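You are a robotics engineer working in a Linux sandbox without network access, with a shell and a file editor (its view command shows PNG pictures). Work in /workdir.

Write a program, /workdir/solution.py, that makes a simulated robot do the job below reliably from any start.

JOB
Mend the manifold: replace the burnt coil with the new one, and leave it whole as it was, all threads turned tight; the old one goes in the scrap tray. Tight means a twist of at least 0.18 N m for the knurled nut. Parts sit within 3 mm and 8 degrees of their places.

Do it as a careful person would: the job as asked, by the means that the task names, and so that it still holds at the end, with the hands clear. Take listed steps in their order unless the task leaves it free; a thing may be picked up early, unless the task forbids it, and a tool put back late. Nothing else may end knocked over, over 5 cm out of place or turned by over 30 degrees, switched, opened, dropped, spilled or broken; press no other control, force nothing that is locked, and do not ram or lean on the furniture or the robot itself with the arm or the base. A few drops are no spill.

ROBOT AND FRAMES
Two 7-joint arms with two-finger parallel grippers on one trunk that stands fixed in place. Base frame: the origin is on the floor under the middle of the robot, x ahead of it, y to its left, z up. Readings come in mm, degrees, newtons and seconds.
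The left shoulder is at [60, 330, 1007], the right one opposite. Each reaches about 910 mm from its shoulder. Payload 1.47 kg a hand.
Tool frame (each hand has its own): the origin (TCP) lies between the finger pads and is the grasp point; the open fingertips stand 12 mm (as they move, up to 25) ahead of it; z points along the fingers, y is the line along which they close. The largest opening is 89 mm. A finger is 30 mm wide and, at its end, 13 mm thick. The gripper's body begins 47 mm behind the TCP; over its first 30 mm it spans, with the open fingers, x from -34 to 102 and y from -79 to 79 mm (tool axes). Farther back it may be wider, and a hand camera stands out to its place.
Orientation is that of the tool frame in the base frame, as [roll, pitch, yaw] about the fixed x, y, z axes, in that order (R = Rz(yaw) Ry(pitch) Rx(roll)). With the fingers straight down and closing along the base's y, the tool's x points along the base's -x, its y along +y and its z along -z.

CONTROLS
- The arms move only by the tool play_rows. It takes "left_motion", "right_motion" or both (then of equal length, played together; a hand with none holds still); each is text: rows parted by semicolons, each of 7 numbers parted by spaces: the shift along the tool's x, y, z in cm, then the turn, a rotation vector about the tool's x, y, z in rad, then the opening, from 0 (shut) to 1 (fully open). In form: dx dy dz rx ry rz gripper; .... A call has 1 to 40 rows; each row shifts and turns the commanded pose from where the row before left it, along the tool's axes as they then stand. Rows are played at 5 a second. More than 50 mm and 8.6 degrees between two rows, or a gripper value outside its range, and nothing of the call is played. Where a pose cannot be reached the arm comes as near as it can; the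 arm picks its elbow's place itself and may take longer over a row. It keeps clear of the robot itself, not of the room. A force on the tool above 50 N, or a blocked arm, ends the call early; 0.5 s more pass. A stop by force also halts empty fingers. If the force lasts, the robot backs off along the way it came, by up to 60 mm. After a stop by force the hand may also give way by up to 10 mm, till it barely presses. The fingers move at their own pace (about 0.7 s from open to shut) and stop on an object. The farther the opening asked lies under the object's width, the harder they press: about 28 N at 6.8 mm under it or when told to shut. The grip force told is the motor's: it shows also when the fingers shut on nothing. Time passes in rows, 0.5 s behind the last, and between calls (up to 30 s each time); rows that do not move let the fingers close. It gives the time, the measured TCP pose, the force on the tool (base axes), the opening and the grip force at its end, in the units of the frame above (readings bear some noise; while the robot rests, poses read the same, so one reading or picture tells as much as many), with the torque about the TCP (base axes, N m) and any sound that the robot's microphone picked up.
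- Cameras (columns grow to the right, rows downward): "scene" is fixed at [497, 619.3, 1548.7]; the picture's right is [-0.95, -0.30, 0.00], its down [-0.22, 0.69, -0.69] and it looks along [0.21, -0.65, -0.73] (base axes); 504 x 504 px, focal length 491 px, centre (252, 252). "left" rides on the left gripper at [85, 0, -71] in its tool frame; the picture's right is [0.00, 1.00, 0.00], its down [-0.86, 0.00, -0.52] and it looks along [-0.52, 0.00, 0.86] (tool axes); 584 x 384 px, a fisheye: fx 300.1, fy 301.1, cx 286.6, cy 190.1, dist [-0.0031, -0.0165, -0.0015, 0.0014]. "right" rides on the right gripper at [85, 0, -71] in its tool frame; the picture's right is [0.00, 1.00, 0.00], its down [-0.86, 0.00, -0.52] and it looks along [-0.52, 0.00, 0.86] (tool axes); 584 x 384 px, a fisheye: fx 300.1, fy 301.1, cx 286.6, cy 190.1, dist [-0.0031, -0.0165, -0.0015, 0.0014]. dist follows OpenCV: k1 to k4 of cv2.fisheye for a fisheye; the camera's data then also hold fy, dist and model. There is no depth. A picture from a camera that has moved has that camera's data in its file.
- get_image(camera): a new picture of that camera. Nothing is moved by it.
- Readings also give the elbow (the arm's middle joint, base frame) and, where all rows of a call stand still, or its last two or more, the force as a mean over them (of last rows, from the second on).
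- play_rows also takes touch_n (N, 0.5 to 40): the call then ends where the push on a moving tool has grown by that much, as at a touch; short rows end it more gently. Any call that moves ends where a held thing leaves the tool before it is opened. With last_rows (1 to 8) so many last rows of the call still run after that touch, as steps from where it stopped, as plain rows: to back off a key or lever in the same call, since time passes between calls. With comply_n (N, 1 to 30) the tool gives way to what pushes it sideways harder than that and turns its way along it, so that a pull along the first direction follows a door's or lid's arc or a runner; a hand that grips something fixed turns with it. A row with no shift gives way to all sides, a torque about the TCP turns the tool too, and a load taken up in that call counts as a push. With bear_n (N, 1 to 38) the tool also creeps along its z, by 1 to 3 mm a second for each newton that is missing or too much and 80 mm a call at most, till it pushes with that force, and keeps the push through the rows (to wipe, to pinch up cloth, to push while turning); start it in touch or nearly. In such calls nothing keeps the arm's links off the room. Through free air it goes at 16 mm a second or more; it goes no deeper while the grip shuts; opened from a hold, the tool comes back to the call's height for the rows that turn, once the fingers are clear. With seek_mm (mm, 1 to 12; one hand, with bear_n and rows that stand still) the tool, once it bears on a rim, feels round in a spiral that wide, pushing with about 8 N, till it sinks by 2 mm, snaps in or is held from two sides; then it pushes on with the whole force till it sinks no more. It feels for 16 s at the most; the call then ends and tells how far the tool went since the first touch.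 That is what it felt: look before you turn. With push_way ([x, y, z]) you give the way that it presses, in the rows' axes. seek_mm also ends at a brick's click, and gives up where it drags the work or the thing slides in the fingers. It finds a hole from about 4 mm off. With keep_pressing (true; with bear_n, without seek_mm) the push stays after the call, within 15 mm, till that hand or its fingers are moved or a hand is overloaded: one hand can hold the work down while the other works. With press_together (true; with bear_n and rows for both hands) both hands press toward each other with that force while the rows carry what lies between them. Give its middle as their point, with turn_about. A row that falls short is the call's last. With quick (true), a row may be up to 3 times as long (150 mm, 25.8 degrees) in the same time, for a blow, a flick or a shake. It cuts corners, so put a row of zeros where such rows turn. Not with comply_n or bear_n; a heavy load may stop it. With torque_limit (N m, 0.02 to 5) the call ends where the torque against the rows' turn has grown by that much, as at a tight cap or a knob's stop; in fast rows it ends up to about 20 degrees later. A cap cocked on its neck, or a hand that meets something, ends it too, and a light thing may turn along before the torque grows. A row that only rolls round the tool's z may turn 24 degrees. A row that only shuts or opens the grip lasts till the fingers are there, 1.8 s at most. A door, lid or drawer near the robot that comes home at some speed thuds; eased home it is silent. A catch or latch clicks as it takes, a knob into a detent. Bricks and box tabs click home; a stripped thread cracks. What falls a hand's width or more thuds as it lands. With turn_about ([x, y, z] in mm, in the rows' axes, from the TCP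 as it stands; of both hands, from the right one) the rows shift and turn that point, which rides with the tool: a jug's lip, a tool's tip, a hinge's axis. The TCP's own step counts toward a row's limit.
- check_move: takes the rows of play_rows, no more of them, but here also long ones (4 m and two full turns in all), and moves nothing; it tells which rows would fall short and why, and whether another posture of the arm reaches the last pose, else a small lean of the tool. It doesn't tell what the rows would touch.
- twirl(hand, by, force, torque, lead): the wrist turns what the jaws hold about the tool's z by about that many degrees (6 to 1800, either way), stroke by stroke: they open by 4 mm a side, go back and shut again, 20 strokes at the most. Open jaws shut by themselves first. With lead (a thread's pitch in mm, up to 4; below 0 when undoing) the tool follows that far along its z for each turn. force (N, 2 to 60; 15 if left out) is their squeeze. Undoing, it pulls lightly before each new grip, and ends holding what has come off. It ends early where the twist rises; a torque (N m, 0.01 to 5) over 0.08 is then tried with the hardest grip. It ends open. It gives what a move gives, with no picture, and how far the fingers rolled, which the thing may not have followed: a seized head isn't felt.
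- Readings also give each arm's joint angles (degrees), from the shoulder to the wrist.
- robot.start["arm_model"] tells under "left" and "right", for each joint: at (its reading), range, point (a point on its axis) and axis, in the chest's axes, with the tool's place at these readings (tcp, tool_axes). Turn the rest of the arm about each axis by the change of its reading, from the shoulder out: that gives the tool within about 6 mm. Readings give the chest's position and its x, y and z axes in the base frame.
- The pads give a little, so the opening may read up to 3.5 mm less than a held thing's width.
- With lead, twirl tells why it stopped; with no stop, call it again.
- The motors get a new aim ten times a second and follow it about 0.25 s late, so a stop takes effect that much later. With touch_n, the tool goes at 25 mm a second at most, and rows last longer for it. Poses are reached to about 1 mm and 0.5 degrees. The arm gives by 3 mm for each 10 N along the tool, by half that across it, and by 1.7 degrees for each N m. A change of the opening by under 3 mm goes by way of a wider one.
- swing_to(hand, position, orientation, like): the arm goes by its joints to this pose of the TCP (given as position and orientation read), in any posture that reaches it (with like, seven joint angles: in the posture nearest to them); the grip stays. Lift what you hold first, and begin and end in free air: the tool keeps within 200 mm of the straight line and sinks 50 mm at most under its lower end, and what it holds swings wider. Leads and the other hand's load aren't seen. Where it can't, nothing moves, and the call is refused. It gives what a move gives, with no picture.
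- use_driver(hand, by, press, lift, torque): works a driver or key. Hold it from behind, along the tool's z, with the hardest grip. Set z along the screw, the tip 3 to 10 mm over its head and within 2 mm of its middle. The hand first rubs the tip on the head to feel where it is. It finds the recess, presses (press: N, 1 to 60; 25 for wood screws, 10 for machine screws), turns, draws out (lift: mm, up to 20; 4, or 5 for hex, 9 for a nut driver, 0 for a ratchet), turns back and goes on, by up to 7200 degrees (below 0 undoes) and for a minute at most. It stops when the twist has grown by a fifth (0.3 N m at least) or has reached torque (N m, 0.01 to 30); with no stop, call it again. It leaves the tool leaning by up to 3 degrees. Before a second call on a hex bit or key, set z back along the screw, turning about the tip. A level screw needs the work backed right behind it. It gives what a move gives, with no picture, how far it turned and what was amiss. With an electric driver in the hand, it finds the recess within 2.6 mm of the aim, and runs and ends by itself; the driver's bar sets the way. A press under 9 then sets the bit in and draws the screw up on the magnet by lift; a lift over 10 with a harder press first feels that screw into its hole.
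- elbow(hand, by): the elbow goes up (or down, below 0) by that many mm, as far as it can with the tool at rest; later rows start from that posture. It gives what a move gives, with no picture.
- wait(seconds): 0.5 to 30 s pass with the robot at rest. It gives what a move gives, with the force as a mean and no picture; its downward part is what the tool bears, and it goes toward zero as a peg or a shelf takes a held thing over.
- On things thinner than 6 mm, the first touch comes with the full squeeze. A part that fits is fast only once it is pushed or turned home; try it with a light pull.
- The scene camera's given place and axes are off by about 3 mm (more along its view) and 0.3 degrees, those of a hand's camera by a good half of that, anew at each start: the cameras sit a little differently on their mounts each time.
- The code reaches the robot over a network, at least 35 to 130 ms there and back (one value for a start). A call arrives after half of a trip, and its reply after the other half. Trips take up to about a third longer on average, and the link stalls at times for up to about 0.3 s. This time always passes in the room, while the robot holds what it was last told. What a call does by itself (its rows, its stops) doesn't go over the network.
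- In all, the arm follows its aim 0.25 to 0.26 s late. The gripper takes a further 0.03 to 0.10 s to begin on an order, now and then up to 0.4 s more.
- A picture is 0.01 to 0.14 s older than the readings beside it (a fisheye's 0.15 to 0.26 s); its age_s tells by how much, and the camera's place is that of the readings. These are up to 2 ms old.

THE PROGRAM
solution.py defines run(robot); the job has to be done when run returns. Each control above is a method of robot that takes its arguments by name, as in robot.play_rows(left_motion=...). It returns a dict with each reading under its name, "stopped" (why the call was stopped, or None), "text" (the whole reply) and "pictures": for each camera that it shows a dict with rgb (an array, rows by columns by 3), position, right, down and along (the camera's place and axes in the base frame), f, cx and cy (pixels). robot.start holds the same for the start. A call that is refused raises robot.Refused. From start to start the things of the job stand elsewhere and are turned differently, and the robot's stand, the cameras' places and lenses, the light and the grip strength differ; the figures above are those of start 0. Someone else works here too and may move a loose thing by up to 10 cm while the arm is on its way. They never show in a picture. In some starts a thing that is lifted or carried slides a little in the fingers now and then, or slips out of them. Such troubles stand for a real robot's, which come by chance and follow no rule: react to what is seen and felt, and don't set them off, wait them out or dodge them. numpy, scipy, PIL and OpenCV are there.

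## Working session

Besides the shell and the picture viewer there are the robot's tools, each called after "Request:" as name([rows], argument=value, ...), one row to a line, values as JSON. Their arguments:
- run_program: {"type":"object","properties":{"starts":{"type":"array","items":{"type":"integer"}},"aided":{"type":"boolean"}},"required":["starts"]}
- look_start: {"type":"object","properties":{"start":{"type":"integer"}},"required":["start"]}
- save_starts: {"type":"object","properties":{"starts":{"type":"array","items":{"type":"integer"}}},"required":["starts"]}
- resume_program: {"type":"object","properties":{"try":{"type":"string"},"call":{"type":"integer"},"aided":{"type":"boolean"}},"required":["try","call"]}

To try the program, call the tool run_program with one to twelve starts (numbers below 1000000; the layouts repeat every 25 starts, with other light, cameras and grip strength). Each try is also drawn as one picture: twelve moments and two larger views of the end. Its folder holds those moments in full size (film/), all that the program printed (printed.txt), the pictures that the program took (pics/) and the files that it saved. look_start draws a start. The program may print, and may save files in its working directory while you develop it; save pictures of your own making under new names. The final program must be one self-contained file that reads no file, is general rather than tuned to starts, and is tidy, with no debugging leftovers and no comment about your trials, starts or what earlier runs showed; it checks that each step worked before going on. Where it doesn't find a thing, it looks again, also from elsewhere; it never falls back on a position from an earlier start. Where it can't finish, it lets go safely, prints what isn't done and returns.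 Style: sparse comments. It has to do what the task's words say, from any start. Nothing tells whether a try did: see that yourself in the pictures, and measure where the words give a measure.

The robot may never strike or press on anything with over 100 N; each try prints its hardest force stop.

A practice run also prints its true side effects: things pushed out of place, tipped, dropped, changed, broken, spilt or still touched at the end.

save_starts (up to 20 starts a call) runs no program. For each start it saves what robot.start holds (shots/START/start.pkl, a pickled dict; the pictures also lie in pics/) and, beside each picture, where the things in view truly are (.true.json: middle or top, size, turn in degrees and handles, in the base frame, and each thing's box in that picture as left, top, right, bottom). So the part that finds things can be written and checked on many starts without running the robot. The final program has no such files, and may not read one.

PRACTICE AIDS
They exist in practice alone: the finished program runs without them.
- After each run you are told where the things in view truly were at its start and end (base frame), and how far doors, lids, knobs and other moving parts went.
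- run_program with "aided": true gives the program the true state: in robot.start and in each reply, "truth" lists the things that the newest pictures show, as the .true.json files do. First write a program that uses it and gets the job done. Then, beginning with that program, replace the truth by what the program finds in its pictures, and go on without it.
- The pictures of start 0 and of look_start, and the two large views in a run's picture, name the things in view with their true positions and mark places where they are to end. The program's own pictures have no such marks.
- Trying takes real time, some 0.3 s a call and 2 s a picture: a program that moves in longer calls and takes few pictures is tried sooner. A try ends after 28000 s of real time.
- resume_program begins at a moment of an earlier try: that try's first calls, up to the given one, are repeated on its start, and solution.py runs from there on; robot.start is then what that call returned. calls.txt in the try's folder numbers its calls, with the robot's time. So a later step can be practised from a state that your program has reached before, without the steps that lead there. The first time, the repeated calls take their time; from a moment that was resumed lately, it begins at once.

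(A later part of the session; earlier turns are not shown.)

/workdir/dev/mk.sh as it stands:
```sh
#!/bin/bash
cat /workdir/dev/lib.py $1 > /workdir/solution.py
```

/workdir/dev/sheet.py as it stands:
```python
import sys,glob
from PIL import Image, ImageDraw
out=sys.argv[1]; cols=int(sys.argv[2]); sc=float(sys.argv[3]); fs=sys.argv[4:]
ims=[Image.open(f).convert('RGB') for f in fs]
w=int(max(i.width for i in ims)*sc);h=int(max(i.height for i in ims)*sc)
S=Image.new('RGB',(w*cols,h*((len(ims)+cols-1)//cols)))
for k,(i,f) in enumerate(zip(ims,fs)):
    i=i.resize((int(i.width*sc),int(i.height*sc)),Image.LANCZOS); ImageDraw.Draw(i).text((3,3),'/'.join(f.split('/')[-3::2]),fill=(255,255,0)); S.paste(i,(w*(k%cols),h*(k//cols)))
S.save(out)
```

```bash
cd /workdir; D=$(ls -d runs/*|tail -1); cut -c1-420 $D/printed.txt | sed 's/stopped in row.*got/TOUCH/'; python3 dev/sheet.py dev/v.png 4 .8 $(ls $D/pics/*left.png | tail -n 16)
```

```text
   TEXT ['time: 177.8', 'left_position: [724.9, 150.1, 860.9]', 'left_orientation: [-179.8, -0.5, 159.9]', 'left_ft_force: [0.8, 0.0, 0.1]', 'left_mean force: [-0.16, -0.01, 0.03]', 'left_ft_torque: [-0.01, 0.02, -0.01]', 'left_gripper_width: 38.7', 'left_grasp_force: 0.1', 'left_joint angles: [28.4, 55.8, -27.1, 54.4, 23.1, 74.8, 165.7]', 'fingers rolled: -880.0', 'strokes: 6']
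   TRUTH [('knurled nut', [725.0, 208.0, 834.0], -90.0, 0), ('knurled nut', [725.0, 150.0, 839.0], 69.0, 0), ('knurled nut', [725.0, 92.0, 834.0], -90.0, 0), ('burnt coil', [725.0, 150.0, 812.0], -90.0, 0)]
grip left 0 w 26.1 gf 28.1 F [-0.2, -0.1, -0.2] T [0.0, -0.02, 0.0] [724.9 150.1 861. ] None
move left [724.9 150.1 891. ] err [ 1.7 -0.6  6. ] [-0.22 -0.88 -0.  ] F [-0.2, 1.3, -1.0] T [-0.02, -0.02, 0.04] w 0.0 stopped in row 6 (left hand): the held thing left the tool; the commanded pose is now the measured one t 181.0
   TRUTH [('knurled nut', [725.0, 208.0, 834.0], -90.0, 0), ('knurled nut', [725.0, 150.0, 839.0], 69.0, 0), ('knurled nut', [725.0, 92.0, 834.0], -90.0, 0), ('burnt coil', [725.0, 150.0, 812.0], -90.0, 0)]
move left [725. 150. 900.] err [ 0.9 -0.2  0.1] [0.13 0.06 0.  ] F [0.3, 0.9, -0.5] T [-0.01, -0.03, -0.01] w 0.0 None t 182.0
move left [725. 150. 900.] err [-0.3  0.8  0.2] [0. 0. 0.] F [0.0, 0.2, -0.6] T [-0.04, -0.01, 0.0] w 0.0 None t 182.9
move left [725. 150. 900.] err [-1.1 -0.7  1.2] [ 0.  -0.  -0.1] F [1.2, 0.7, -0.2] T [0.02, -0.03, 0.0] w 0.0 None t 183.7
move left [725. 150. 900.] err [ 0.7  0.1 -0.6] [0. 0. 0.] F [0.3, -0.3, 0.5] T [0.03, 0.0, -0.02] w 0.0 None t 184.6
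move left [725. 150. 900.] err [ 1.1 -0.2  0.5] [-0.   0.   0.1] F [0.7, -0.1, 0.4] T [0.0, 0.03, -0.02] w 0.0 None t 185.4
grip left 0 w 0.0 gf 22.5 F [0.2, -0.1, -1.0] T [-0.02, -0.01, -0.01] [726.1 149.8 900.4] None
grip left 0 w 0.0 gf 22.6 F [-0.4, 0.2, -0.1] T [0.01, -0.02, 0.0] [726.1 149.8 900.5] None
grip left 0 w 0.0 gf 22.2 F [0.4, 0.0, 0.3] T [-0.02, 0.02, 0.03] [726.1 149.8 900.4] None
move left [725. 150. 900.] err [ 0.  -0.9 -0.1] [  0.24  -0.38 -87.4 ] F [-0.4, 0.3, -0.3] T [-0.02, 0.0, -0.02] w 0.0 None t 190.2
move left [600. 240. 900.] err [1.5 0.9 2.3] [-0.1 -0.1 -0.5] F [-0.5, -0.4, 0.0] T [0.0, 0.0, 0.0] w 0.0 None t 192.6
move left [600. 240. 780.] err [-2.5 -0.8 -2.4] [0.1 0.1 0.1] F [0.5, 0.0, 0.9] T [-0.02, 0.01, -0.01] w 0.0 None t 194.6
move left [600. 240. 755.] err [-1.4  0.5  9.4] [-0.1  0.1 -0. ] F [-0.4, 0.4, 1.0] T [0.02, 0.01, -0.01] w 0.0 TOUCH t 196.1
grip left 0.45 w 39.9 gf 0.0 F [0.6, -0.5, -0.4] T [-0.01, -0.04, 0.04] [598.6 240.5 764.3] None
move left [600. 240. 830.] err [-0.7 -0.6 -2.8] [-0.1 -0.  -0. ] F [-0.2, -0.4, 0.2] T [0.03, 0.0, 0.03] w 39.9 None t 198.7
   TRUTH [('knurled nut', [725.0, 208.0, 834.0], -90.0, 0), ('knurled nut', [725.0, 150.0, 839.0], 69.0, 0), ('knurled nut', [725.0, 92.0, 834.0], -90.0, 0), ('burnt coil', [725.0, 150.0, 812.0], -90.0, 0)]
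move left [600. 240. 900.] err [0.9 1.7 0.4] [0.1 0.  0. ] F [0.6, 0.6, -0.4] T [0.0, 0.0, -0.03] w 39.9 None t 200.7
move left [725. 150. 900.] err [-2.3  0.3  0.4] [-0.   0.1 -0. ] F [-0.6, 0.0, 0.0] T [-0.01, 0.0, -0.01] w 39.9 None t 202.4
move left [725. 150. 900.] err [-2.5 -0.1  0.2] [   0.63   -0.29 -176.8 ] F [-0.5, 0.6, 0.3] T [-0.03, 0.03, 0.02] w 39.9 None t 203.4
move left [725. 150. 835.] err [ 2.6 -0.4  1.2] [0. 0. 0.] F [-0.8, -0.8, 1.1] T [-0.01, -0.03, -0.02] w 39.9 None t 204.5
move left [725. 150. 835.] err [-0.3  0.5 -1. ] [0. 0. 0.] F [0.6, 0.6, -0.5] T [-0.02, 0.0, 0.01] w 39.9 None t 205.4
grip left 0 w 25.9 gf 27.7 F [-0.8, -1.2, 0.9] T [0.01, -0.01, -0.1] [724.5 150.  834.3] None
grip left 0 w 25.9 gf 27.7 F [0.7, -0.3, -0.4] T [-0.03, 0.01, -0.08] [724.5 150.  834.3] None
move left [725. 150. 890.] err [ -1.2  -0.1 -50.7] [ 1.33  1.47 -0.31] F [2.4, -1.5, -8.4] T [-0.08, 0.02, -0.01] w 25.9 stopped in row 14 (left hand): the arm was blocked; the commanded pose is now the measured one t 211.9
   TRUTH [('knurled nut', [725.0, 208.0, 834.0], -90.0, 0), ('knurled nut', [725.0, 150.0, 839.0], 73.0, 0), ('knurled nut', [725.0, 92.0, 834.0], -90.0, 0), ('burnt coil', [725.0, 151.0, 816.0], -87.0, 0)]
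grip left 0 w 25.9 gf 28.5 F [2.8, -0.1, -6.9] T [-0.11, -0.03, -0.02] [723.7 149.9 839.3] None
move left [725. 150. 920.] err [ -1.4  -0.3 -80.5] [ 0.28  0.41 -0.11] F [17.0, -2.1, -27.9] T [-0.38, -0.54, -0.03] w 25.9 None t 214.3
move left [603. -95. 920.] err [120.4 244.7 -80.5] [-5.000e-02  2.190e+00 -8.741e+01] F [20.7, -2.7, -30.1] T [-0.43, -0.54, 0.0] w 25.9 None t 215.3
move left [603. -95. 800.] err [115.8 243.9  44.5] [ 0.04 -0.7   1.  ] F [3.1, 0.3, -7.1] T [-0.07, 0.08, -0.01] w 25.9 stopped in row 3 (left hand): the force on the tool passed its limit at 50 N (the readings are from after the stop); the commanded pose is now the measured one t 216.5
move left [603. -95. 755.] err [116.1 244.   89.5] [ 0.09  0.11 -0.  ] F [0.0, 0.8, -2.6] T [-0.01, -0.02, 0.0] w 25.9 TOUCH t 217.7
grip left 0.45 w 39.6 gf 0.0 F [-0.5, 0.2, -0.4] T [0.02, -0.01, 0.0] [718.2 148.8 845.5] None
move left [603. -95. 900.] err [109.7 235.7 -52.3] [0.1  0.01 0.5 ] F [1.4, 5.8, -1.8] T [0.0, 0.02, 0.08] w 40.9 None t 219.6
   TRUTH [('knurled nut', [725.0, 208.0, 834.0], -90.0, 0), ('knurled nut', [725.0, 150.0, 839.0], 82.0, 0), ('knurled nut', [725.0, 92.0, 834.0], -90.0, 0), ('burnt coil', [725.0, 150.0, 814.0], -86.0, 3)]
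move left [725. 150. 900.] err [-12.7  -9.4 -47.4] [-0.21  0.09 -0.4 ] F [-2.5, 6.5, -2.2] T [0.05, 0.05, 0.15] w 40.9 None t 220.5
move left [725. 150. 870.] err [-10.5  -8.7 -14. ] [-0.  -0.  -0.2] F [-1.4, 5.0, -2.6] T [-0.02, 0.01, 0.08] w 40.4 None t 221.5
move left [725. 150. 870.] err [-10.4  -8.8 -13.7] [  -1.29    1.96 -176.49] F [-0.8, 4.2, -2.2] T [0.04, 0.07, 0.1] w 40.4 None t 222.5
```

View /workdir/dev/v.png

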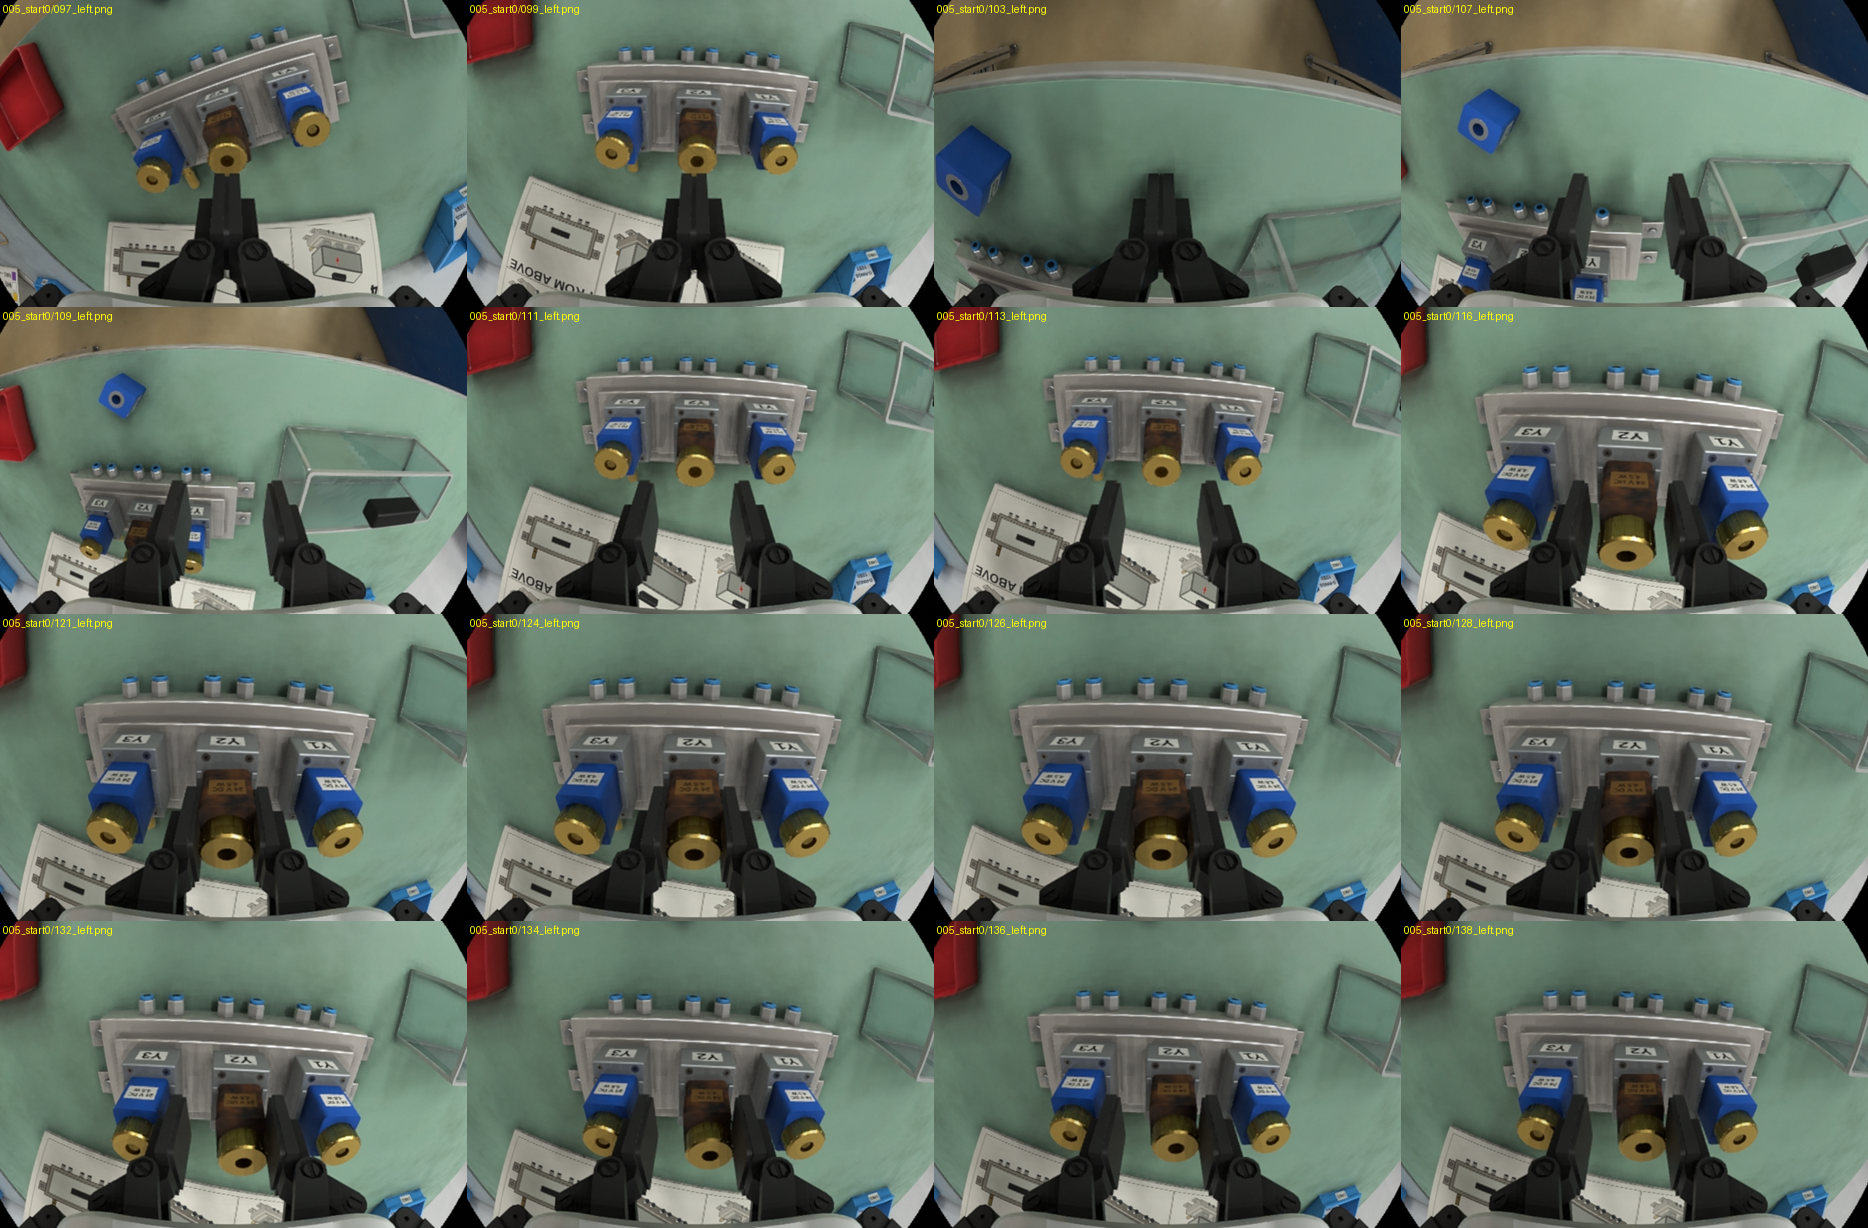

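```bash
cd /workdir; cat > dev/lib.py <<'E'
import numpy as np, cv2
from scipy.spatial.transform import Rotation as Rot
np.set_printoptions(precision=2, suppress=True)
def down(yaw=0.0, lean=0.0):
    return (Rot.from_euler('z', yaw, degrees=True) * Rot.from_euler('y', 180 + lean, degrees=True)).as_matrix()

class Arm:
    def __init__(s, robot, name, state):
        s.robot, s.name, s.state = robot, name, state
        s.grip = min(1.0, state['r'][name + '_gripper_width'] / 88.7)
        if s.get('grasp_force') > 10: s.grip = 0
        s.sync()
    def sync(s): s.cp, s.cR = s.p, s.R
    def get(s, k): return s.state['r'][s.name + '_' + k]
    @property
    def p(s): return np.array(s.get('position'), float)
    @property
    def R(s): return Rot.from_euler('xyz', s.get('orientation'), degrees=True).as_matrix()
    def log(s, tag):
        r = s.state['r']
        ex = [l for l in r['text'].split('\n') if not l.startswith(('right', 'chest', 'left_', 'time', 'left joints', 'stopped'))]
        print(tag, s.p, 'e', s.p - s.cp, 'yaw %.1f' % np.degrees(np.arctan2(-s.R[1,0], -s.R[0,0])), 'j7', s.get('joint angles')[6], 'F', r.get(s.name + '_mean force', s.get('ft_force')), 'T', s.get('ft_torque'), 'w', s.get('gripper_width'), s.get('grasp_force'), 't', r['time'], (r['stopped'] or '').replace('the commanded pose', 'cp')[:150], ex or '')
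    def play(s, rows, tag='', **kw):
        txt = '; '.join(' '.join('%.5f' % v for v in r) for r in rows)
        r = s.robot.play_rows(**{s.name + '_motion': txt}, **kw)
        s.state['r'] = r
        s.grip = rows[-1][6]
        for row in rows:
            s.cp = s.cp + s.cR @ np.array(row[:3]) * 10
            s.cR = s.cR @ Rot.from_rotvec(row[3:6]).as_matrix()
        s.log(tag)
        if r['stopped'] or 'bear_n' in kw or 'comply_n' in kw: s.sync()
        return r
    def move(s, p, R=None, step=40.0, grip=None, **kw):
        p = np.array(p, float)
        R = s.cR if R is None else R
        rv = Rot.from_matrix(s.cR.T @ R).as_rotvec()
        n = int(max(1, np.ceil(np.linalg.norm(p - s.cp) / step), np.ceil(np.degrees(np.linalg.norm(rv)) / 8)))
        g = s.grip if grip is None else grip
        rows = [[*((s.cR @ Rot.from_rotvec(rv * i / n).as_matrix()).T @ (p - s.cp) / n / 10), *(rv / n), g] for i in range(n)]
        return s.play(rows, 'move', **kw)
    def roll(s, deg, dz=0, per=23, **kw):
        n = int(np.ceil(abs(deg) / per))
        return s.play([[0, 0, -dz / n / 10, 0, 0, -np.radians(deg) / n, s.grip]] * n, 'roll', **kw)
    def hold(s, g=None, n=1, **kw):
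        return s.play([[0] * 6 + [s.grip if g is None else g]] * n, 'hold', **kw)
    def look(s):
        return s.robot.get_image(camera=s.name)['pictures'][s.name]
def tr(L, names=('knurled nut', 'burnt coil', 'new coil', 'clear hood')):
    r = L.robot.get_image(camera=L.name)
    print('   TRUTH', [(t['name'], t['centre'], t['yaw'], t['tilt']) for t in r['truth'] if t['name'] in names and 'centre' in t and abs(abs(t['centre'][1]-150)-58)>1])
E
cat > dev/e4.py <<'E'
def run(robot):
    st = {'r': robot.wait(seconds=0.5)}
    L = Arm(robot, 'left', st)
    M = np.array([725, 150, 0.])
    L.move(M + [0, 0, 880])
    for d in [0.1, 0.1, 0.3, 0.3, 1, 1, 1, 3, 3]: L.move(L.cp + [0, 0, -d])
    L.roll(-150)
    L.move(M + [0, 0, 855])
    for k in range(8):
        L.hold(0)
        L.roll(10, 0, per=2, torque_limit=0.5)
        L.roll(290, 1.5 * 300 / 360)
        L.hold(n=3)
        z = L.cp[2]
        r = L.move(L.cp + [0, 0, 4], step=1, touch_n=4)
        tr(L, ['knurled nut'])
        if not r['stopped']: break
        L.move(M + [0, 0, z])
        L.hold(36 / 89)
        L.roll(-300)
    else: return
    L.move(M + [0, 0, 900], step=5); L.hold(n=4); tr(L)
    L.roll(-150); L.look()
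E
dev/mk.sh dev/e4.py; cat > dev/last <<'E'
#!/bin/bash
D=$(ls -d /workdir/runs/*|tail -1); cut -c1-${1:-260} $D/printed.txt | sed 's/stopped in row \([0-9]*\) (left hand): the force on the tool changed by as much as was asked.*got/TOUCH\1/'
E
chmod +x dev/last
```

```text
(no output)
```

Request:
resume_program(try="004_start0", call=63, aided=true)

```text
start 0: the program ran to its end; ended at 205 s after 87 calls; force stops 0; side effects: vb nut is still touched; picture: runs/006_start0/film.png
truly, at the start (base frame, mm): coil middle [725.0, 208.0, 812.0], turned -90.0 degrees; new coil middle [578.0, 136.0, 756.0], turned -35.0 degrees; coil middle [725.0, 92.0, 812.0], turned -90.0 degrees; clear hood middle [725.0, 150.0, 819.0], turned -90.0 degrees; knurled nut middle [725.0, 208.0, 834.0], turned -90.0 degrees; knurled nut middle [725.0, 150.0, 834.0], turned -90.0 degrees; knurled nut middle [725.0, 92.0, 834.0], turned -90.0 degrees; burnt coil middle [725.0, 150.0, 812.0], turned -90.0 degrees; scrap tray top [603.0, -95.0, 744.0], turned -91.0 degrees; scrap tray middle [603.0, -95.0, 757.0], turned -91.0 degrees
truly, at the end (base frame, mm): coil middle [725.0, 208.0, 812.0], turned -90.0 degrees; new coil middle [578.0, 136.0, 756.0], turned -35.0 degrees; coil middle [725.0, 92.0, 812.0], turned -90.0 degrees; clear hood middle [649.0, 400.0, 795.0], turned -90.0 degrees; knurled nut middle [725.0, 208.0, 834.0], turned -90.0 degrees; knurled nut middle [725.0, 150.0, 878.0], turned -1.0 degrees; knurled nut middle [725.0, 92.0, 834.0], turned -90.0 degrees; burnt coil middle [725.0, 150.0, 812.0], turned -90.0 degrees; scrap tray top [603.0, -95.0, 744.0], turned -91.0 degrees; leaflet middle [989.0, 80.0, 873.0], turned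 -108.0 degrees; scrap tray middle [603.0, -95.0, 757.0], turned -91.0 degrees
-0.1 -0.4] yaw 29.8 j7 -134.4 F [0.66, -0.64, 0.04] T [0.0, -0.01, 0.01] w 25.9 27.7 t 176.4  
roll [725.  149.9 862.1] e [ 0.  -0.1 -0.4] yaw 39.9 j7 -124.9 F [0.0, -1.1, 0.0] T [-0.01, 0.0, -0.02] w 25.9 28.4 t 178.1  
roll [725.  149.8 863.2] e [ 0.   -0.2  -0.55] yaw -29.8 j7 149.9 F [-0.5, 0.5, -0.5] T [-0.04, 0.0, 0.04] w 25.9 27.3 t 181.3  
hold [725.  149.8 863.2] e [ 0.   -0.2  -0.55] yaw -29.9 j7 149.8 F [-0.14, -0.34, -0.04] T [0.02, 0.0, 0.04] w 25.9 27.2 t 182.6  
move [725.  149.8 863.2] e [ 0.   -0.2  -4.55] yaw -29.9 j7 149.8 F [-0.7, -0.7, -1.5] T [0.03, 0.01, 0.0] w 25.9 27.9 t 183.9 stopped in row 4 (left hand): the force on the tool changed by as much as was asked; cp now lies on the row's line, as far along as the tool got 
   TRUTH [('knurled nut', [725.0, 150.0, 842.0], -151.0, 0)]
move [725.  149.8 863.2] e [ 0.   -0.2  -0.55] yaw -29.9 j7 149.8 F [-0.3, 0.3, -2.5] T [0.01, -0.02, 0.03] w 25.9 28.0 t 184.9  
hold [724.5 151.1 864.2] e [-0.5   1.1   0.45] yaw -29.9 j7 149.7 F [-0.13, -0.14, -0.32] T [-0.01, -0.01, 0.0] w 36.0 0.1 t 186.5  
roll [724.6 151.  863.4] e [-0.4   1.   -0.35] yaw 29.8 j7 -134.2 F [0.3, 0.6, 0.2] T [0.03, 0.02, -0.03] w 36.0 0.1 t 190.3  
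hold [725.1 150.  863.6] e [ 0.1   0.   -0.15] yaw 29.8 j7 -134.2 F [1.13, -0.91, 0.11] T [-0.02, -0.03, -0.04] w 26.1 27.8 t 191.5  
roll [725.2 150.1 863.6] e [ 0.2   0.1  -0.15] yaw 39.7 j7 -124.9 F [2.1, -2.1, 0.0] T [-0.03, -0.01, -0.04] w 26.1 27.3 t 193.2  
roll [725.5 150.  864.8] e [ 0.5  0.  -0.2] yaw -29.8 j7 150.4 F [-0.7, -1.0, -0.3] T [-0.04, 0.03, -0.01] w 26.1 28.6 t 196.4  
hold [725.6 149.9 864.5] e [ 0.6 -0.1 -0.5] yaw -30.0 j7 150.2 F [-0.43, -0.41, -0.45] T [0.02, 0.03, 0.01] w 26.1 27.9 t 197.6  
move [725.3 150.9 868.6] e [ 0.3  0.9 -0.4] yaw -30.0 j7 150.2 F [-0.6, 0.1, -0.3] T [-0.02, -0.02, 0.0] w 26.1 28.0 t 199.1  
   TRUTH [('knurled nut', [725.0, 151.0, 847.0], 149.0, 0)]
move [725.2 151.3 900.1] e [0.2 1.3 0.1] yaw -30.0 j7 151.3 F [-0.2, 0.2, -0.7] T [-0.02, -0.01, 0.02] w 26.1 27.9 t 201.4  
hold [725.2 151.2 899.9] e [ 0.2  1.2 -0.1] yaw -30.0 j7 151.3 F [-0.12, -0.09, -0.7] T [-0.01, 0.0, -0.01] w 26.1 27.3 t 202.8  
   TRUTH [('new coil', [578.0, 136.0, 756.0], -35.0, 0), ('clear hood', [649.0, 400.0, 795.0], -90.0, 0), ('knurled nut', [725.0, 151.0, 878.0], 149.0, 0), ('burnt coil', [725.0, 150.0, 812.0], -90.0, 0)]
roll [724.7 150.5 899.8] e [-0.3  0.5 -0.2] yaw -179.9 j7 7.6 F [-0.4, 0.2, -0.9] T [0.0, 0.04, 0.0] w 26.1 27.9 t 205.2
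```

```bash
cd /workdir; dev/last
```

```text
move [725.3 149.6 879.5] e [ 0.3 -0.4 -0.5] yaw -180.0 j7 3.9 F [0.7, -0.6, -0.6] T [0.03, 0.0, 0.0] w 40.0 0.1 t 77.8  
move [724.4 149.4 879.3] e [-0.6 -0.6 -0.6] yaw -180.0 j7 3.9 F [-0.2, -0.3, 0.3] T [0.01, 0.0, 0.01] w 40.0 0.0 t 78.6  
move [724.4 149.4 879.5] e [-0.6 -0.6 -0.3] yaw -180.0 j7 3.9 F [0.1, 0.1, -0.5] T [0.0, 0.01, 0.02] w 40.0 0.1 t 79.4  
move [725.6 149.6 878.6] e [ 0.6 -0.4 -0.9] yaw -180.0 j7 3.9 F [-0.1, 0.0, 0.2] T [-0.03, -0.03, 0.0] w 40.0 0.1 t 80.3  
move [724.5 149.4 878.3] e [-0.5 -0.6 -0.9] yaw -180.0 j7 3.8 F [0.1, 0.8, -0.6] T [0.03, -0.02, 0.01] w 40.0 0.1 t 81.1  
move [723.9 150.3 877.2] e [-1.1  0.3 -1. ] yaw -180.0 j7 3.7 F [-0.3, 0.0, 0.2] T [0.0, 0.03, 0.0] w 40.0 0.0 t 82.0  
move [724.7 150.4 876.1] e [-0.3  0.4 -1.1] yaw -180.0 j7 3.7 F [-0.6, -1.0, -0.2] T [0.0, 0.0, -0.01] w 40.0 0.0 t 82.8  
move [724.7 150.5 875.3] e [-0.3  0.5 -0.9] yaw -180.0 j7 3.7 F [-0.2, 0.4, -0.7] T [0.0, 0.02, 0.0] w 40.0 0.1 t 83.6  
move [724.6 150.1 872.9] e [-0.4  0.1 -0.3] yaw -180.0 j7 3.7 F [0.6, 0.3, -0.3] T [0.02, 0.03, 0.0] w 40.0 0.1 t 84.5  
move [725.5 150.6 869.9] e [ 0.5  0.6 -0.3] yaw -180.0 j7 3.6 F [1.2, 0.7, -0.1] T [0.02, 0.0, 0.03] w 40.0 0.1 t 85.3  
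roll [725.1 151.  869.3] e [ 0.1  1.  -0.9] yaw 29.8 j7 -138.1 F [-0.3, 0.0, -0.3] T [0.0, -0.02, 0.0] w 40.0 0.0 t 87.5  
move [725.6 150.6 855. ] e [0.6 0.6 0. ] yaw 29.9 j7 -138.9 F [-0.1, 0.0, 0.6] T [0.03, 0.0, 0.01] w 40.0 0.1 t 88.4  
hold [725.4 150.3 854.2] e [ 0.4  0.3 -0.8] yaw 29.9 j7 -138.9 F [0.8, -0.61, -0.02] T [0.03, -0.06, -0.01] w 26.0 27.8 t 89.6  
roll [725.3 150.3 854.3] e [ 0.3  0.3 -0.7] yaw 39.9 j7 -129.3 F [3.0, -0.7, -0.2] T [0.03, 0.03, -0.05] w 26.0 28.0 t 91.3  
roll [725.5 149.6 855.3] e [ 0.5  -0.4  -0.95] yaw -30.2 j7 147.4 F [-0.6, -0.2, 0.5] T [-0.02, 0.02, 0.02] w 26.0 27.7 t 94.5  
hold [725.5 149.6 855.3] e [ 0.5  -0.4  -0.95] yaw -30.2 j7 147.5 F [0.17, -0.37, -0.07] T [0.0, 0.02, 0.03] w 26.0 27.8 t 95.7  
move [725.5 149.6 855.3] e [ 0.5  -0.4  -4.95] yaw -30.2 j7 147.4 F [-0.6, -1.0, -1.0] T [-0.03, 0.02, 0.04] w 26.0 27.8 t 96.8 stopped in row 2 (left hand): the force on the tool changed by as much as was asked; cp now lies on the row's line, as far along as 
   TRUTH [('knurled nut', [725.0, 150.0, 836.0], -150.0, 0)]
move [725.4 149.6 855.3] e [ 0.4  -0.4  -0.95] yaw -30.2 j7 147.3 F [4.6, -1.3, 0.2] T [-0.01, -0.06, 0.01] w 26.0 27.8 t 97.8  
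hold [725.5 149.6 855.3] e [ 0.5  -0.4  -0.95] yaw -30.2 j7 147.4 F [-0.23, -0.03, 0.12] T [-0.01, -0.01, -0.04] w 36.3 0.1 t 99.2  
roll [725.1 150.2 855.6] e [ 0.1   0.2  -0.65] yaw 29.7 j7 -138.0 F [0.1, -0.2, -0.3] T [0.01, 0.02, 0.0] w 36.3 0.1 t 102.9  
hold [725.  150.  856.3] e [0.   0.   0.05] yaw 29.7 j7 -138.0 F [0.19, -0.59, -0.08] T [-0.01, 0.01, 0.01] w 25.9 28.0 t 104.7  
roll [725.  150.  856.3] e [0.   0.   0.05] yaw 39.8 j7 -128.4 F [2.5, -2.3, -0.1] T [0.0, 0.01, -0.02] w 25.9 27.7 t 106.4  
roll [724.8 150.1 857.3] e [-0.2  0.1 -0.2] yaw -29.9 j7 147.8 F [0.7, -3.8, -1.0] T [-0.02, 0.0, 0.01] w 25.9 27.6 t 109.6  
hold [724.8 150.2 857.3] e [-0.2  0.2 -0.2] yaw -29.9 j7 147.8 F [1.67, -2.32, -0.92] T [-0.05, 0.02, -0.01] w 25.9 27.8 t 110.8  
move [724.8 150.2 857.3] e [-0.2  0.2 -4.2] yaw -30.0 j7 147.7 F [-0.8, -0.9, -0.6] T [-0.02, -0.05, 0.0] w 25.9 28.5 t 112.2 stopped in row 4 (left hand): the force on the tool changed by as much as was asked; cp now lies on the row's line, as far along as th
   TRUTH [('knurled nut', [725.0, 150.0, 837.0], 150.0, 0)]
move [724.8 150.1 857.3] e [-0.2  0.1 -0.2] yaw -30.1 j7 147.6 F [0.6, 0.3, -0.1] T [-0.07, 0.02, 0.03] w 25.9 28.2 t 113.2  
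hold [724.9 150.1 857.3] e [-0.1  0.1 -0.2] yaw -30.1 j7 148.0 F [0.02, -0.13, -0.02] T [-0.02, -0.03, -0.03] w 36.2 0.0 t 114.3  
roll [724.  150.3 857.8] e [-1.   0.3  0.3] yaw 29.7 j7 -137.5 F [-0.5, -0.6, 0.4] T [0.0, -0.02, 0.02] w 36.2 0.0 t 117.7  
hold [724.3 149.8 857.7] e [-0.7 -0.2  0.2] yaw 29.8 j7 -137.3 F [0.87, -1.0, -0.4] T [-0.03, -0.02, 0.0] w 26.2 27.8 t 118.7  
roll [724.5 149.8 857.9] e [-0.5 -0.2  0.4] yaw 39.7 j7 -127.9 F [0.5, -0.7, 3.1] T [0.02, -0.01, -0.03] w 26.2 27.7 t 120.4  
roll [724.4 150.1 858.7] e [-0.59  0.1  -0.05] yaw -30.0 j7 148.1 F [2.2, -1.5, 1.2] T [0.01, 0.01, -0.04] w 26.2 28.1 t 123.6  
hold [724.3 150.1 858.7] e [-0.69  0.1  -0.05] yaw -30.0 j7 148.1 F [1.49, -2.41, 0.08] T [0.0, -0.03, -0.03] w 26.2 27.8 t 124.8  
move [724.4 150.1 858.7] e [-0.59  0.1  -4.05] yaw -30.2 j7 147.9 F [-0.8, -0.7, -0.5] T [0.06, 0.02, 0.01] w 26.2 27.7 t 126.6 stopped in row 4 (left hand): the force on the tool changed by as much as was asked; cp now lies on the row's line, as far along as 
   TRUTH [('knurled nut', [725.0, 150.0, 838.0], 89.0, 0)]
move [724.4 150.1 858.7] e [-0.6   0.1  -0.05] yaw -30.3 j7 148.0 F [-2.9, 0.2, -0.2] T [0.07, -0.01, -0.01] w 26.2 28.0 t 127.5  
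hold [725.4 150.4 858.8] e [0.4  0.4  0.05] yaw -30.3 j7 148.1 F [-0.75, 0.07, -0.35] T [0.0, -0.02, -0.01] w 36.1 0.1 t 128.6  
roll [725.3 149.9 859.4] e [ 0.3  -0.1   0.65] yaw 29.8 j7 -137.2 F [0.6, -0.3, -0.2] T [0.0, 0.02, 0.0] w 36.1 0.0 t 132.2  
hold [725.5 150.5 860.3] e [0.5  0.5  1.55] yaw 29.9 j7 -137.1 F [-0.06, 0.02, -0.21] T [-0.01, 0.0, 0.01] w 26.2 28.1 t 133.4  
roll [725.4 150.6 860.3] e [0.4  0.6  1.55] yaw 39.9 j7 -127.6 F [-0.4, 0.2, 3.1] T [0.05, 0.01, -0.04] w 26.2 27.6 t 135.0  
roll [725.6 149.7 861.3] e [ 0.61 -0.3   1.3 ] yaw -30.1 j7 149.0 F [0.6, -2.8, -1.2] T [-0.05, -0.02, 0.01] w 26.2 28.0 t 138.3  
hold [725.6 149.7 861.3] e [ 0.61 -0.3   1.3 ] yaw -30.2 j7 149.0 F [0.72, -2.36, -0.22] T [-0.03, 0.0, 0.06] w 26.2 27.7 t 139.5  
move [725.7 149.7 861.3] e [ 0.71 -0.3  -2.7 ] yaw -30.2 j7 149.1 F [-0.2, -1.9, -0.4] T [0.03, 0.06, 0.06] w 26.2 27.7 t 141.1 stopped in row 4 (left hand): the force on the tool changed by as much as was asked; cp now lies on the row's line, as far along as 
   TRUTH [('knurled nut', [725.0, 150.0, 839.0], 29.0, 0)]
move [725.6 149.7 861.3] e [ 0.6 -0.3  1.3] yaw -30.3 j7 148.9 F [1.6, -2.1, 0.8] T [-0.01, 0.01, 0.06] w 26.2 28.4 t 142.1  
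hold [725.1 150.6 860.3] e [0.1 0.6 0.3] yaw -30.3 j7 148.7 F [0.02, -0.38, 0.16] T [-0.03, 0.0, -0.01] w 35.9 0.0 t 143.1  
roll [724.7 150.7 859.7] e [-0.3  0.7 -0.3] yaw 29.7 j7 -136.1 F [0.6, -1.4, -0.2] T [0.0, -0.02, 0.02] w 35.9 0.1 t 146.7  
hold [725.3 150.4 860.5] e [0.3 0.4 0.5] yaw 29.8 j7 -136.1 F [0.64, -0.45, -0.02] T [-0.07, -0.04, -0.03] w 25.9 27.8 t 147.7  
roll [725.2 150.4 860.5] e [0.2 0.4 0.5] yaw 39.9 j7 -126.4 F [0.6, -0.8, 0.1] T [0.02, 0.04, -0.04] w 25.9 28.2 t 149.3  
roll [725.5 149.7 861.5] e [ 0.5  -0.3   0.25] yaw -30.1 j7 149.1 F [2.2, -1.6, -0.7] T [-0.03, -0.04, 0.01] w 25.9 27.5 t 152.6  
hold [725.5 149.7 861.5] e [ 0.5  -0.3   0.25] yaw -30.1 j7 149.1 F [1.83, -2.25, 0.09] T [-0.03, 0.02, 0.0] w 25.9 27.7 t 153.8  
move [725.5 149.7 861.5] e [ 0.5  -0.3  -3.75] yaw -30.0 j7 149.2 F [1.8, -2.3, 0.2] T [0.01, 0.0, 0.03] w 25.9 28.2 t 155.3 stopped in row 4 (left hand): the force on the tool changed by as much as was asked; cp now lies on the row's line, as far along as the
   TRUTH [('knurled nut', [725.0, 150.0, 840.0], -31.0, 0)]
move [725.5 149.7 861.5] e [ 0.5  -0.3   0.25] yaw -30.0 j7 149.1 F [1.6, -1.9, 0.5] T [0.05, -0.03, 0.02] w 25.9 28.0 t 156.3  
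hold [724.7 151.1 861.5] e [-0.3   1.1   0.25] yaw -30.0 j7 149.3 F [0.34, -0.66, 0.09] T [0.01, 0.0, 0.0] w 35.8 0.1 t 157.3  
roll [723.9 150.9 860.7] e [-1.1   0.9  -0.55] yaw 29.5 j7 -134.9 F [-0.5, 0.4, 0.1] T [-0.05, 0.0, 0.02] w 35.8 0.1 t 160.8  
hold [724.6 149.8 860.9] e [-0.4  -0.2  -0.35] yaw 29.6 j7 -134.8 F [1.06, -0.83, 0.03] T [-0.02, -0.04, -0.02] w 25.9 28.0 t 162.2  
roll [724.6 149.7 860.9] e [-0.4  -0.3  -0.35] yaw 39.5 j7 -125.4 F [4.8, -4.0, 0.1] T [0.06, 0.06, -0.01] w 25.9 28.3 t 163.9  
roll [724.3 150.3 862.1] e [-0.69  0.3  -0.4 ] yaw -30.1 j7 149.3 F [1.6, -2.4, -0.1] T [0.01, 0.01, -0.01] w 25.9 27.9 t 167.1  
hold [724.3 150.3 862.1] e [-0.69  0.3  -0.4 ] yaw -30.0 j7 149.4 F [1.36, -2.62, -0.03] T [0.0, -0.06, -0.02] w 25.9 27.8 t 168.3  
move [724.3 150.3 862.1] e [-0.69  0.3  -4.4 ] yaw -30.0 j7 149.5 F [-0.7, -1.1, 0.4] T [-0.02, 0.03, -0.01] w 25.9 28.0 t 169.9 stopped in row 4 (left hand): the force on the tool changed by as much as was asked; cp now lies on the row's line, as far along as
   TRUTH [('knurled nut', [725.0, 150.0, 841.0], -91.0, 0)]
move [724.3 150.3 862.1] e [-0.7  0.3 -0.4] yaw -30.0 j7 149.5 F [-0.4, -1.4, -0.1] T [0.0, -0.08, 0.03] w 25.9 27.7 t 170.9  
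hold [724.8 149.5 862.2] e [-0.2 -0.5 -0.3] yaw -30.0 j7 149.7 F [-0.07, -0.13, -0.04] T [0.03, 0.01, -0.03] w 35.9 0.0 t 171.9  
roll [724.8 149.9 861.8] e [-0.2 -0.1 -0.7] yaw 29.6 j7 -134.6 F [0.2, 0.7, -0.6] T [0.0, 0.02, -0.01] w 35.9 0.1 t 175.4  
hold [724.9 149.9 862.1] e [-0.1 -0.1 -0.4] yaw 29.8 j7 -134.4 F [0.66, -0.64, 0.04] T [0.0, -0.01, 0.01] w 25.9 27.7 t 176.4  
roll [725.  149.9 862.1] e [ 0.  -0.1 -0.4] yaw 39.9 j7 -124.9 F [0.0, -1.1, 0.0] T [-0.01, 0.0, -0.02] w 25.9 28.4 t 178.1  
roll [725.  149.8 863.2] e [ 0.   -0.2  -0.55] yaw -29.8 j7 149.9 F [-0.5, 0.5, -0.5] T [-0.04, 0.0, 0.04] w 25.9 27.3 t 181.3  
hold [725.  149.8 863.2] e [ 0.   -0.2  -0.55] yaw -29.9 j7 149.8 F [-0.14, -0.34, -0.04] T [0.02, 0.0, 0.04] w 25.9 27.2 t 182.6  
move [725.  149.8 863.2] e [ 0.   -0.2  -4.55] yaw -29.9 j7 149.8 F [-0.7, -0.7, -1.5] T [0.03, 0.01, 0.0] w 25.9 27.9 t 183.9 stopped in row 4 (left hand): the force on the tool changed by as much as was asked; cp now lies on the row's line, as far along as t
   TRUTH [('knurled nut', [725.0, 150.0, 842.0], -151.0, 0)]
move [725.  149.8 863.2] e [ 0.   -0.2  -0.55] yaw -29.9 j7 149.8 F [-0.3, 0.3, -2.5] T [0.01, -0.02, 0.03] w 25.9 28.0 t 184.9  
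hold [724.5 151.1 864.2] e [-0.5   1.1   0.45] yaw -29.9 j7 149.7 F [-0.13, -0.14, -0.32] T [-0.01, -0.01, 0.0] w 36.0 0.1 t 186.5  
roll [724.6 151.  863.4] e [-0.4   1.   -0.35] yaw 29.8 j7 -134.2 F [0.3, 0.6, 0.2] T [0.03, 0.02, -0.03] w 36.0 0.1 t 190.3  
hold [725.1 150.  863.6] e [ 0.1   0.   -0.15] yaw 29.8 j7 -134.2 F [1.13, -0.91, 0.11] T [-0.02, -0.03, -0.04] w 26.1 27.8 t 191.5  
roll [725.2 150.1 863.6] e [ 0.2   0.1  -0.15] yaw 39.7 j7 -124.9 F [2.1, -2.1, 0.0] T [-0.03, -0.01, -0.04] w 26.1 27.3 t 193.2  
roll [725.5 150.  864.8] e [ 0.5  0.  -0.2] yaw -29.8 j7 150.4 F [-0.7, -1.0, -0.3] T [-0.04, 0.03, -0.01] w 26.1 28.6 t 196.4  
hold [725.6 149.9 864.5] e [ 0.6 -0.1 -0.5] yaw -30.0 j7 150.2 F [-0.43, -0.41, -0.45] T [0.02, 0.03, 0.01] w 26.1 27.9 t 197.6  
move [725.3 150.9 868.6] e [ 0.3  0.9 -0.4] yaw -30.0 j7 150.2 F [-0.6, 0.1, -0.3] T [-0.02, -0.02, 0.0] w 26.1 28.0 t 199.1  
   TRUTH [('knurled nut', [725.0, 151.0, 847.0], 149.0, 0)]
move [725.2 151.3 900.1] e [0.2 1.3 0.1] yaw -30.0 j7 151.3 F [-0.2, 0.2, -0.7] T [-0.02, -0.01, 0.02] w 26.1 27.9 t 201.4  
hold [725.2 151.2 899.9] e [ 0.2  1.2 -0.1] yaw -30.0 j7 151.3 F [-0.12, -0.09, -0.7] T [-0.01, 0.0, -0.01] w 26.1 27.3 t 202.8  
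   TRUTH [('new coil', [578.0, 136.0, 756.0], -35.0, 0), ('clear hood', [649.0, 400.0, 795.0], -90.0, 0), ('knurled nut', [725.0, 151.0, 878.0], 149.0, 0), ('burnt coil', [725.0, 150.0, 812.0], -90.0, 0)]
roll [724.7 150.5 899.8] e [-0.3  0.5 -0.2] yaw -179.9 j7 7.6 F [-0.4, 0.2, -0.9] T [0.0, 0.04, 0.0] w 26.1 27.9 t 205.2  
```

```bash
cd /workdir; tail -2 runs/006_start0/calls.txt; cat > dev/e5.py <<'E'
def run(robot):
    st = {'r': robot.wait(seconds=0.5)}
    L = Arm(robot, 'left', st)
    M = np.array([725, 150, 0.])
    L.move([600, 240, 900], down(90), step=20)
    L.move([600, 240, 775], step=20)
    L.move([600, 240, 755], touch_n=2)
    L.hold(.45)
    L.move([600, 240, 830]); tr(L)
    L.move([600, 240, 900])
    L.move(M + [0, 0, 900], down(90)); L.look()
    L.move(M + [0, 0, 870], down(180)); L.look()
    L.move(M + [0, 0, 835])
    L.hold(0)
    r = L.move(M + [0, 0, 890], step=4, touch_n=8); tr(L)
    if r['stopped']: return
    L.hold(n=3)
    L.move(M + [0, 0, 920])
    L.move([603, -95, 920], down(90), step=20)
    L.move([603, -95, 800], step=20)
    L.move([603, -95, 755], touch_n=2)
    L.hold(.45)
    L.move([603, -95, 900]);  tr(L)
    L.move(M + [0, 0, 900]); L.look()
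    L.move(M + [0, 0, 870]); L.look()
    L.move(M + [0, 0, 870], down(180)); L.look()
    L.move(M + [0, 0, 900])
    L.move([578, 136, 900], down(55)); L.look()
    L.move([578, 136, 779]); L.look()
    L.hold(0); L.look()
    L.move([578, 136, 900], step=20); L.hold(n=3)
    L.move(M + [0, 0, 900], down(180), step=20); tr(L)
E
dev/mk.sh dev/e5.py
```

```text
149 205.2 s play_rows
150 205.3 s get_image
```

Request:
resume_program(try="006_start0", call=150, aided=true)

```text
start 0: the program ran to its end; ended at 261 s after 41 calls; force stops 1, the hardest at 50 N; side effects: vb coil is still touched; picture: runs/007_start0/film.png
truly, at the start (base frame, mm): coil middle [725.0, 208.0, 812.0], turned -90.0 degrees; new coil middle [578.0, 136.0, 756.0], turned -35.0 degrees; coil middle [725.0, 92.0, 812.0], turned -90.0 degrees; clear hood middle [725.0, 150.0, 819.0], turned -90.0 degrees; knurled nut middle [725.0, 208.0, 834.0], turned -90.0 degrees; knurled nut middle [725.0, 150.0, 834.0], turned -90.0 degrees; knurled nut middle [725.0, 92.0, 834.0], turned -90.0 degrees; burnt coil middle [725.0, 150.0, 812.0], turned -90.0 degrees; scrap tray top [603.0, -95.0, 744.0], turned -91.0 degrees; scrap tray middle [603.0, -95.0, 757.0], turned -91.0 degrees
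truly, at the end (base frame, mm): coil middle [725.0, 208.0, 812.0], turned -90.0 degrees; new coil middle [723.0, 151.0, 877.0], turned 90.0 degrees; coil middle [725.0, 92.0, 812.0], turned -90.0 degrees; clear hood middle [649.0, 400.0, 795.0], turned -90.0 degrees; knurled nut middle [725.0, 208.0, 834.0], turned -90.0 degrees; knurled nut middle [599.0, 240.0, 746.0], turned -90.0 degrees; knurled nut middle [725.0, 92.0, 834.0], turned -102.0 degrees; burnt coil middle [614.0, -69.0, 760.0], turned -170.0 degrees; scrap tray top [603.0, -95.0, 744.0], turned -91.0 degrees; leaflet middle [989.0, 80.0, 873.0], turned -108.0 degrees; scrap tray middle [603.0, -95.0, 757.0], turned -91.0 degrees
 -21.8 F [0.06, -0.28, 0.15] T [0.0, -0.03, 0.0] w 39.6 0.0 t 237.5  
move [610.7 -78.9 842. ] e [  7.7  16.1 -58. ] yaw 99.6 j7 -23.1 F [-0.1, 0.0, -0.2] T [-0.01, 0.0, 0.0] w 39.6 0.1 t 238.7  ['left hand out of reach, approached as far as the arm can: row 3 (row 3: the arm would meet the other arm; short by 29.0 mm and 0.0 degrees)']
   TRUTH [('new coil', [578.0, 136.0, 756.0], -35.0, 0), ('clear hood', [649.0, 400.0, 795.0], -90.0, 0), ('knurled nut', [599.0, 240.0, 746.0], -90.0, 0), ('burnt coil', [614.0, -69.0, 760.0], -170.0, 0)]
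move [734.4 170.3 841.2] e [  9.4  20.3 -58.8] yaw 99.7 j7 -47.5 F [0.3, 0.0, -0.5] T [-0.07, 0.01, 0.01] w 40.3 0.5 t 241.1  
move [733.3 165.3 823. ] e [  8.3  15.3 -47. ] yaw 99.5 j7 -47.1 F [-1.1, 2.0, 2.9] T [0.0, 0.09, -0.02] w 39.8 0.8 t 242.2 stopped in row 1 (left hand): the force on the tool passed its limit at 50 N (the readings are from after the stop); cp is now the measured one ['stops so far: 1, the hardest at 50 N']
move [725.7 150.7 870.5] e [0.7 0.7 0.5] yaw -180.0 j7 32.2 F [0.0, -0.4, 0.0] T [0.0, -0.03, -0.04] w 39.8 0.1 t 245.2  ['stops so far: 1, the hardest at 50 N']
move [724.7 150.3 897.3] e [-0.3  0.3 -2.7] yaw 179.9 j7 31.0 F [0.5, 0.0, 0.3] T [-0.03, 0.01, 0.02] w 39.8 0.0 t 246.2  ['stops so far: 1, the hardest at 50 N']
move [578.7 135.7 899.9] e [ 0.7 -0.3 -0.1] yaw 54.9 j7 -70.2 F [-0.8, -0.8, 0.6] T [-0.01, 0.02, 0.0] w 39.8 0.1 t 250.2  ['stops so far: 1, the hardest at 50 N']
move [578.  133.8 779.3] e [ 0.  -2.2  0.3] yaw 55.0 j7 -65.8 F [0.2, -0.2, 0.1] T [-0.01, 0.01, 0.02] w 39.8 0.1 t 251.9  ['stops so far: 1, the hardest at 50 N']
hold [578.  133.9 779.6] e [ 0.  -2.1  0.6] yaw 55.0 j7 -65.8 F [-0.32, 0.44, 0.36] T [0.03, 0.01, 0.0] w 25.9 27.9 t 253.1  ['stops so far: 1, the hardest at 50 N']
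move [577.6 136.1 899.4] e [-0.4  0.1 -0.6] yaw 55.0 j7 -70.2 F [1.0, 0.5, -1.1] T [0.0, 0.0, -0.02] w 25.9 27.8 t 255.3  ['stops so far: 1, the hardest at 50 N']
hold [577.7 136.2 899.5] e [-0.3  0.2 -0.5] yaw 55.0 j7 -70.3 F [0.08, -0.34, -0.78] T [-0.02, 0.03, 0.0] w 25.9 27.8 t 256.5  ['stops so far: 1, the hardest at 50 N']
move [724.8 150.4 900.2] e [-0.2  0.4  0.2] yaw 179.8 j7 30.8 F [-0.4, 0.1, -1.0] T [0.0, 0.01, 0.03] w 25.9 28.3 t 260.4  ['stops so far: 1, the hardest at 50 N']
   TRUTH [('new coil', [723.0, 151.0, 877.0], 90.0, 1), ('clear hood', [649.0, 400.0, 795.0], -90.0, 0), ('knurled nut', [599.0, 240.0, 746.0], -90.0, 0), ('burnt coil', [614.0, -69.0, 760.0], -170.0, 0)]
```

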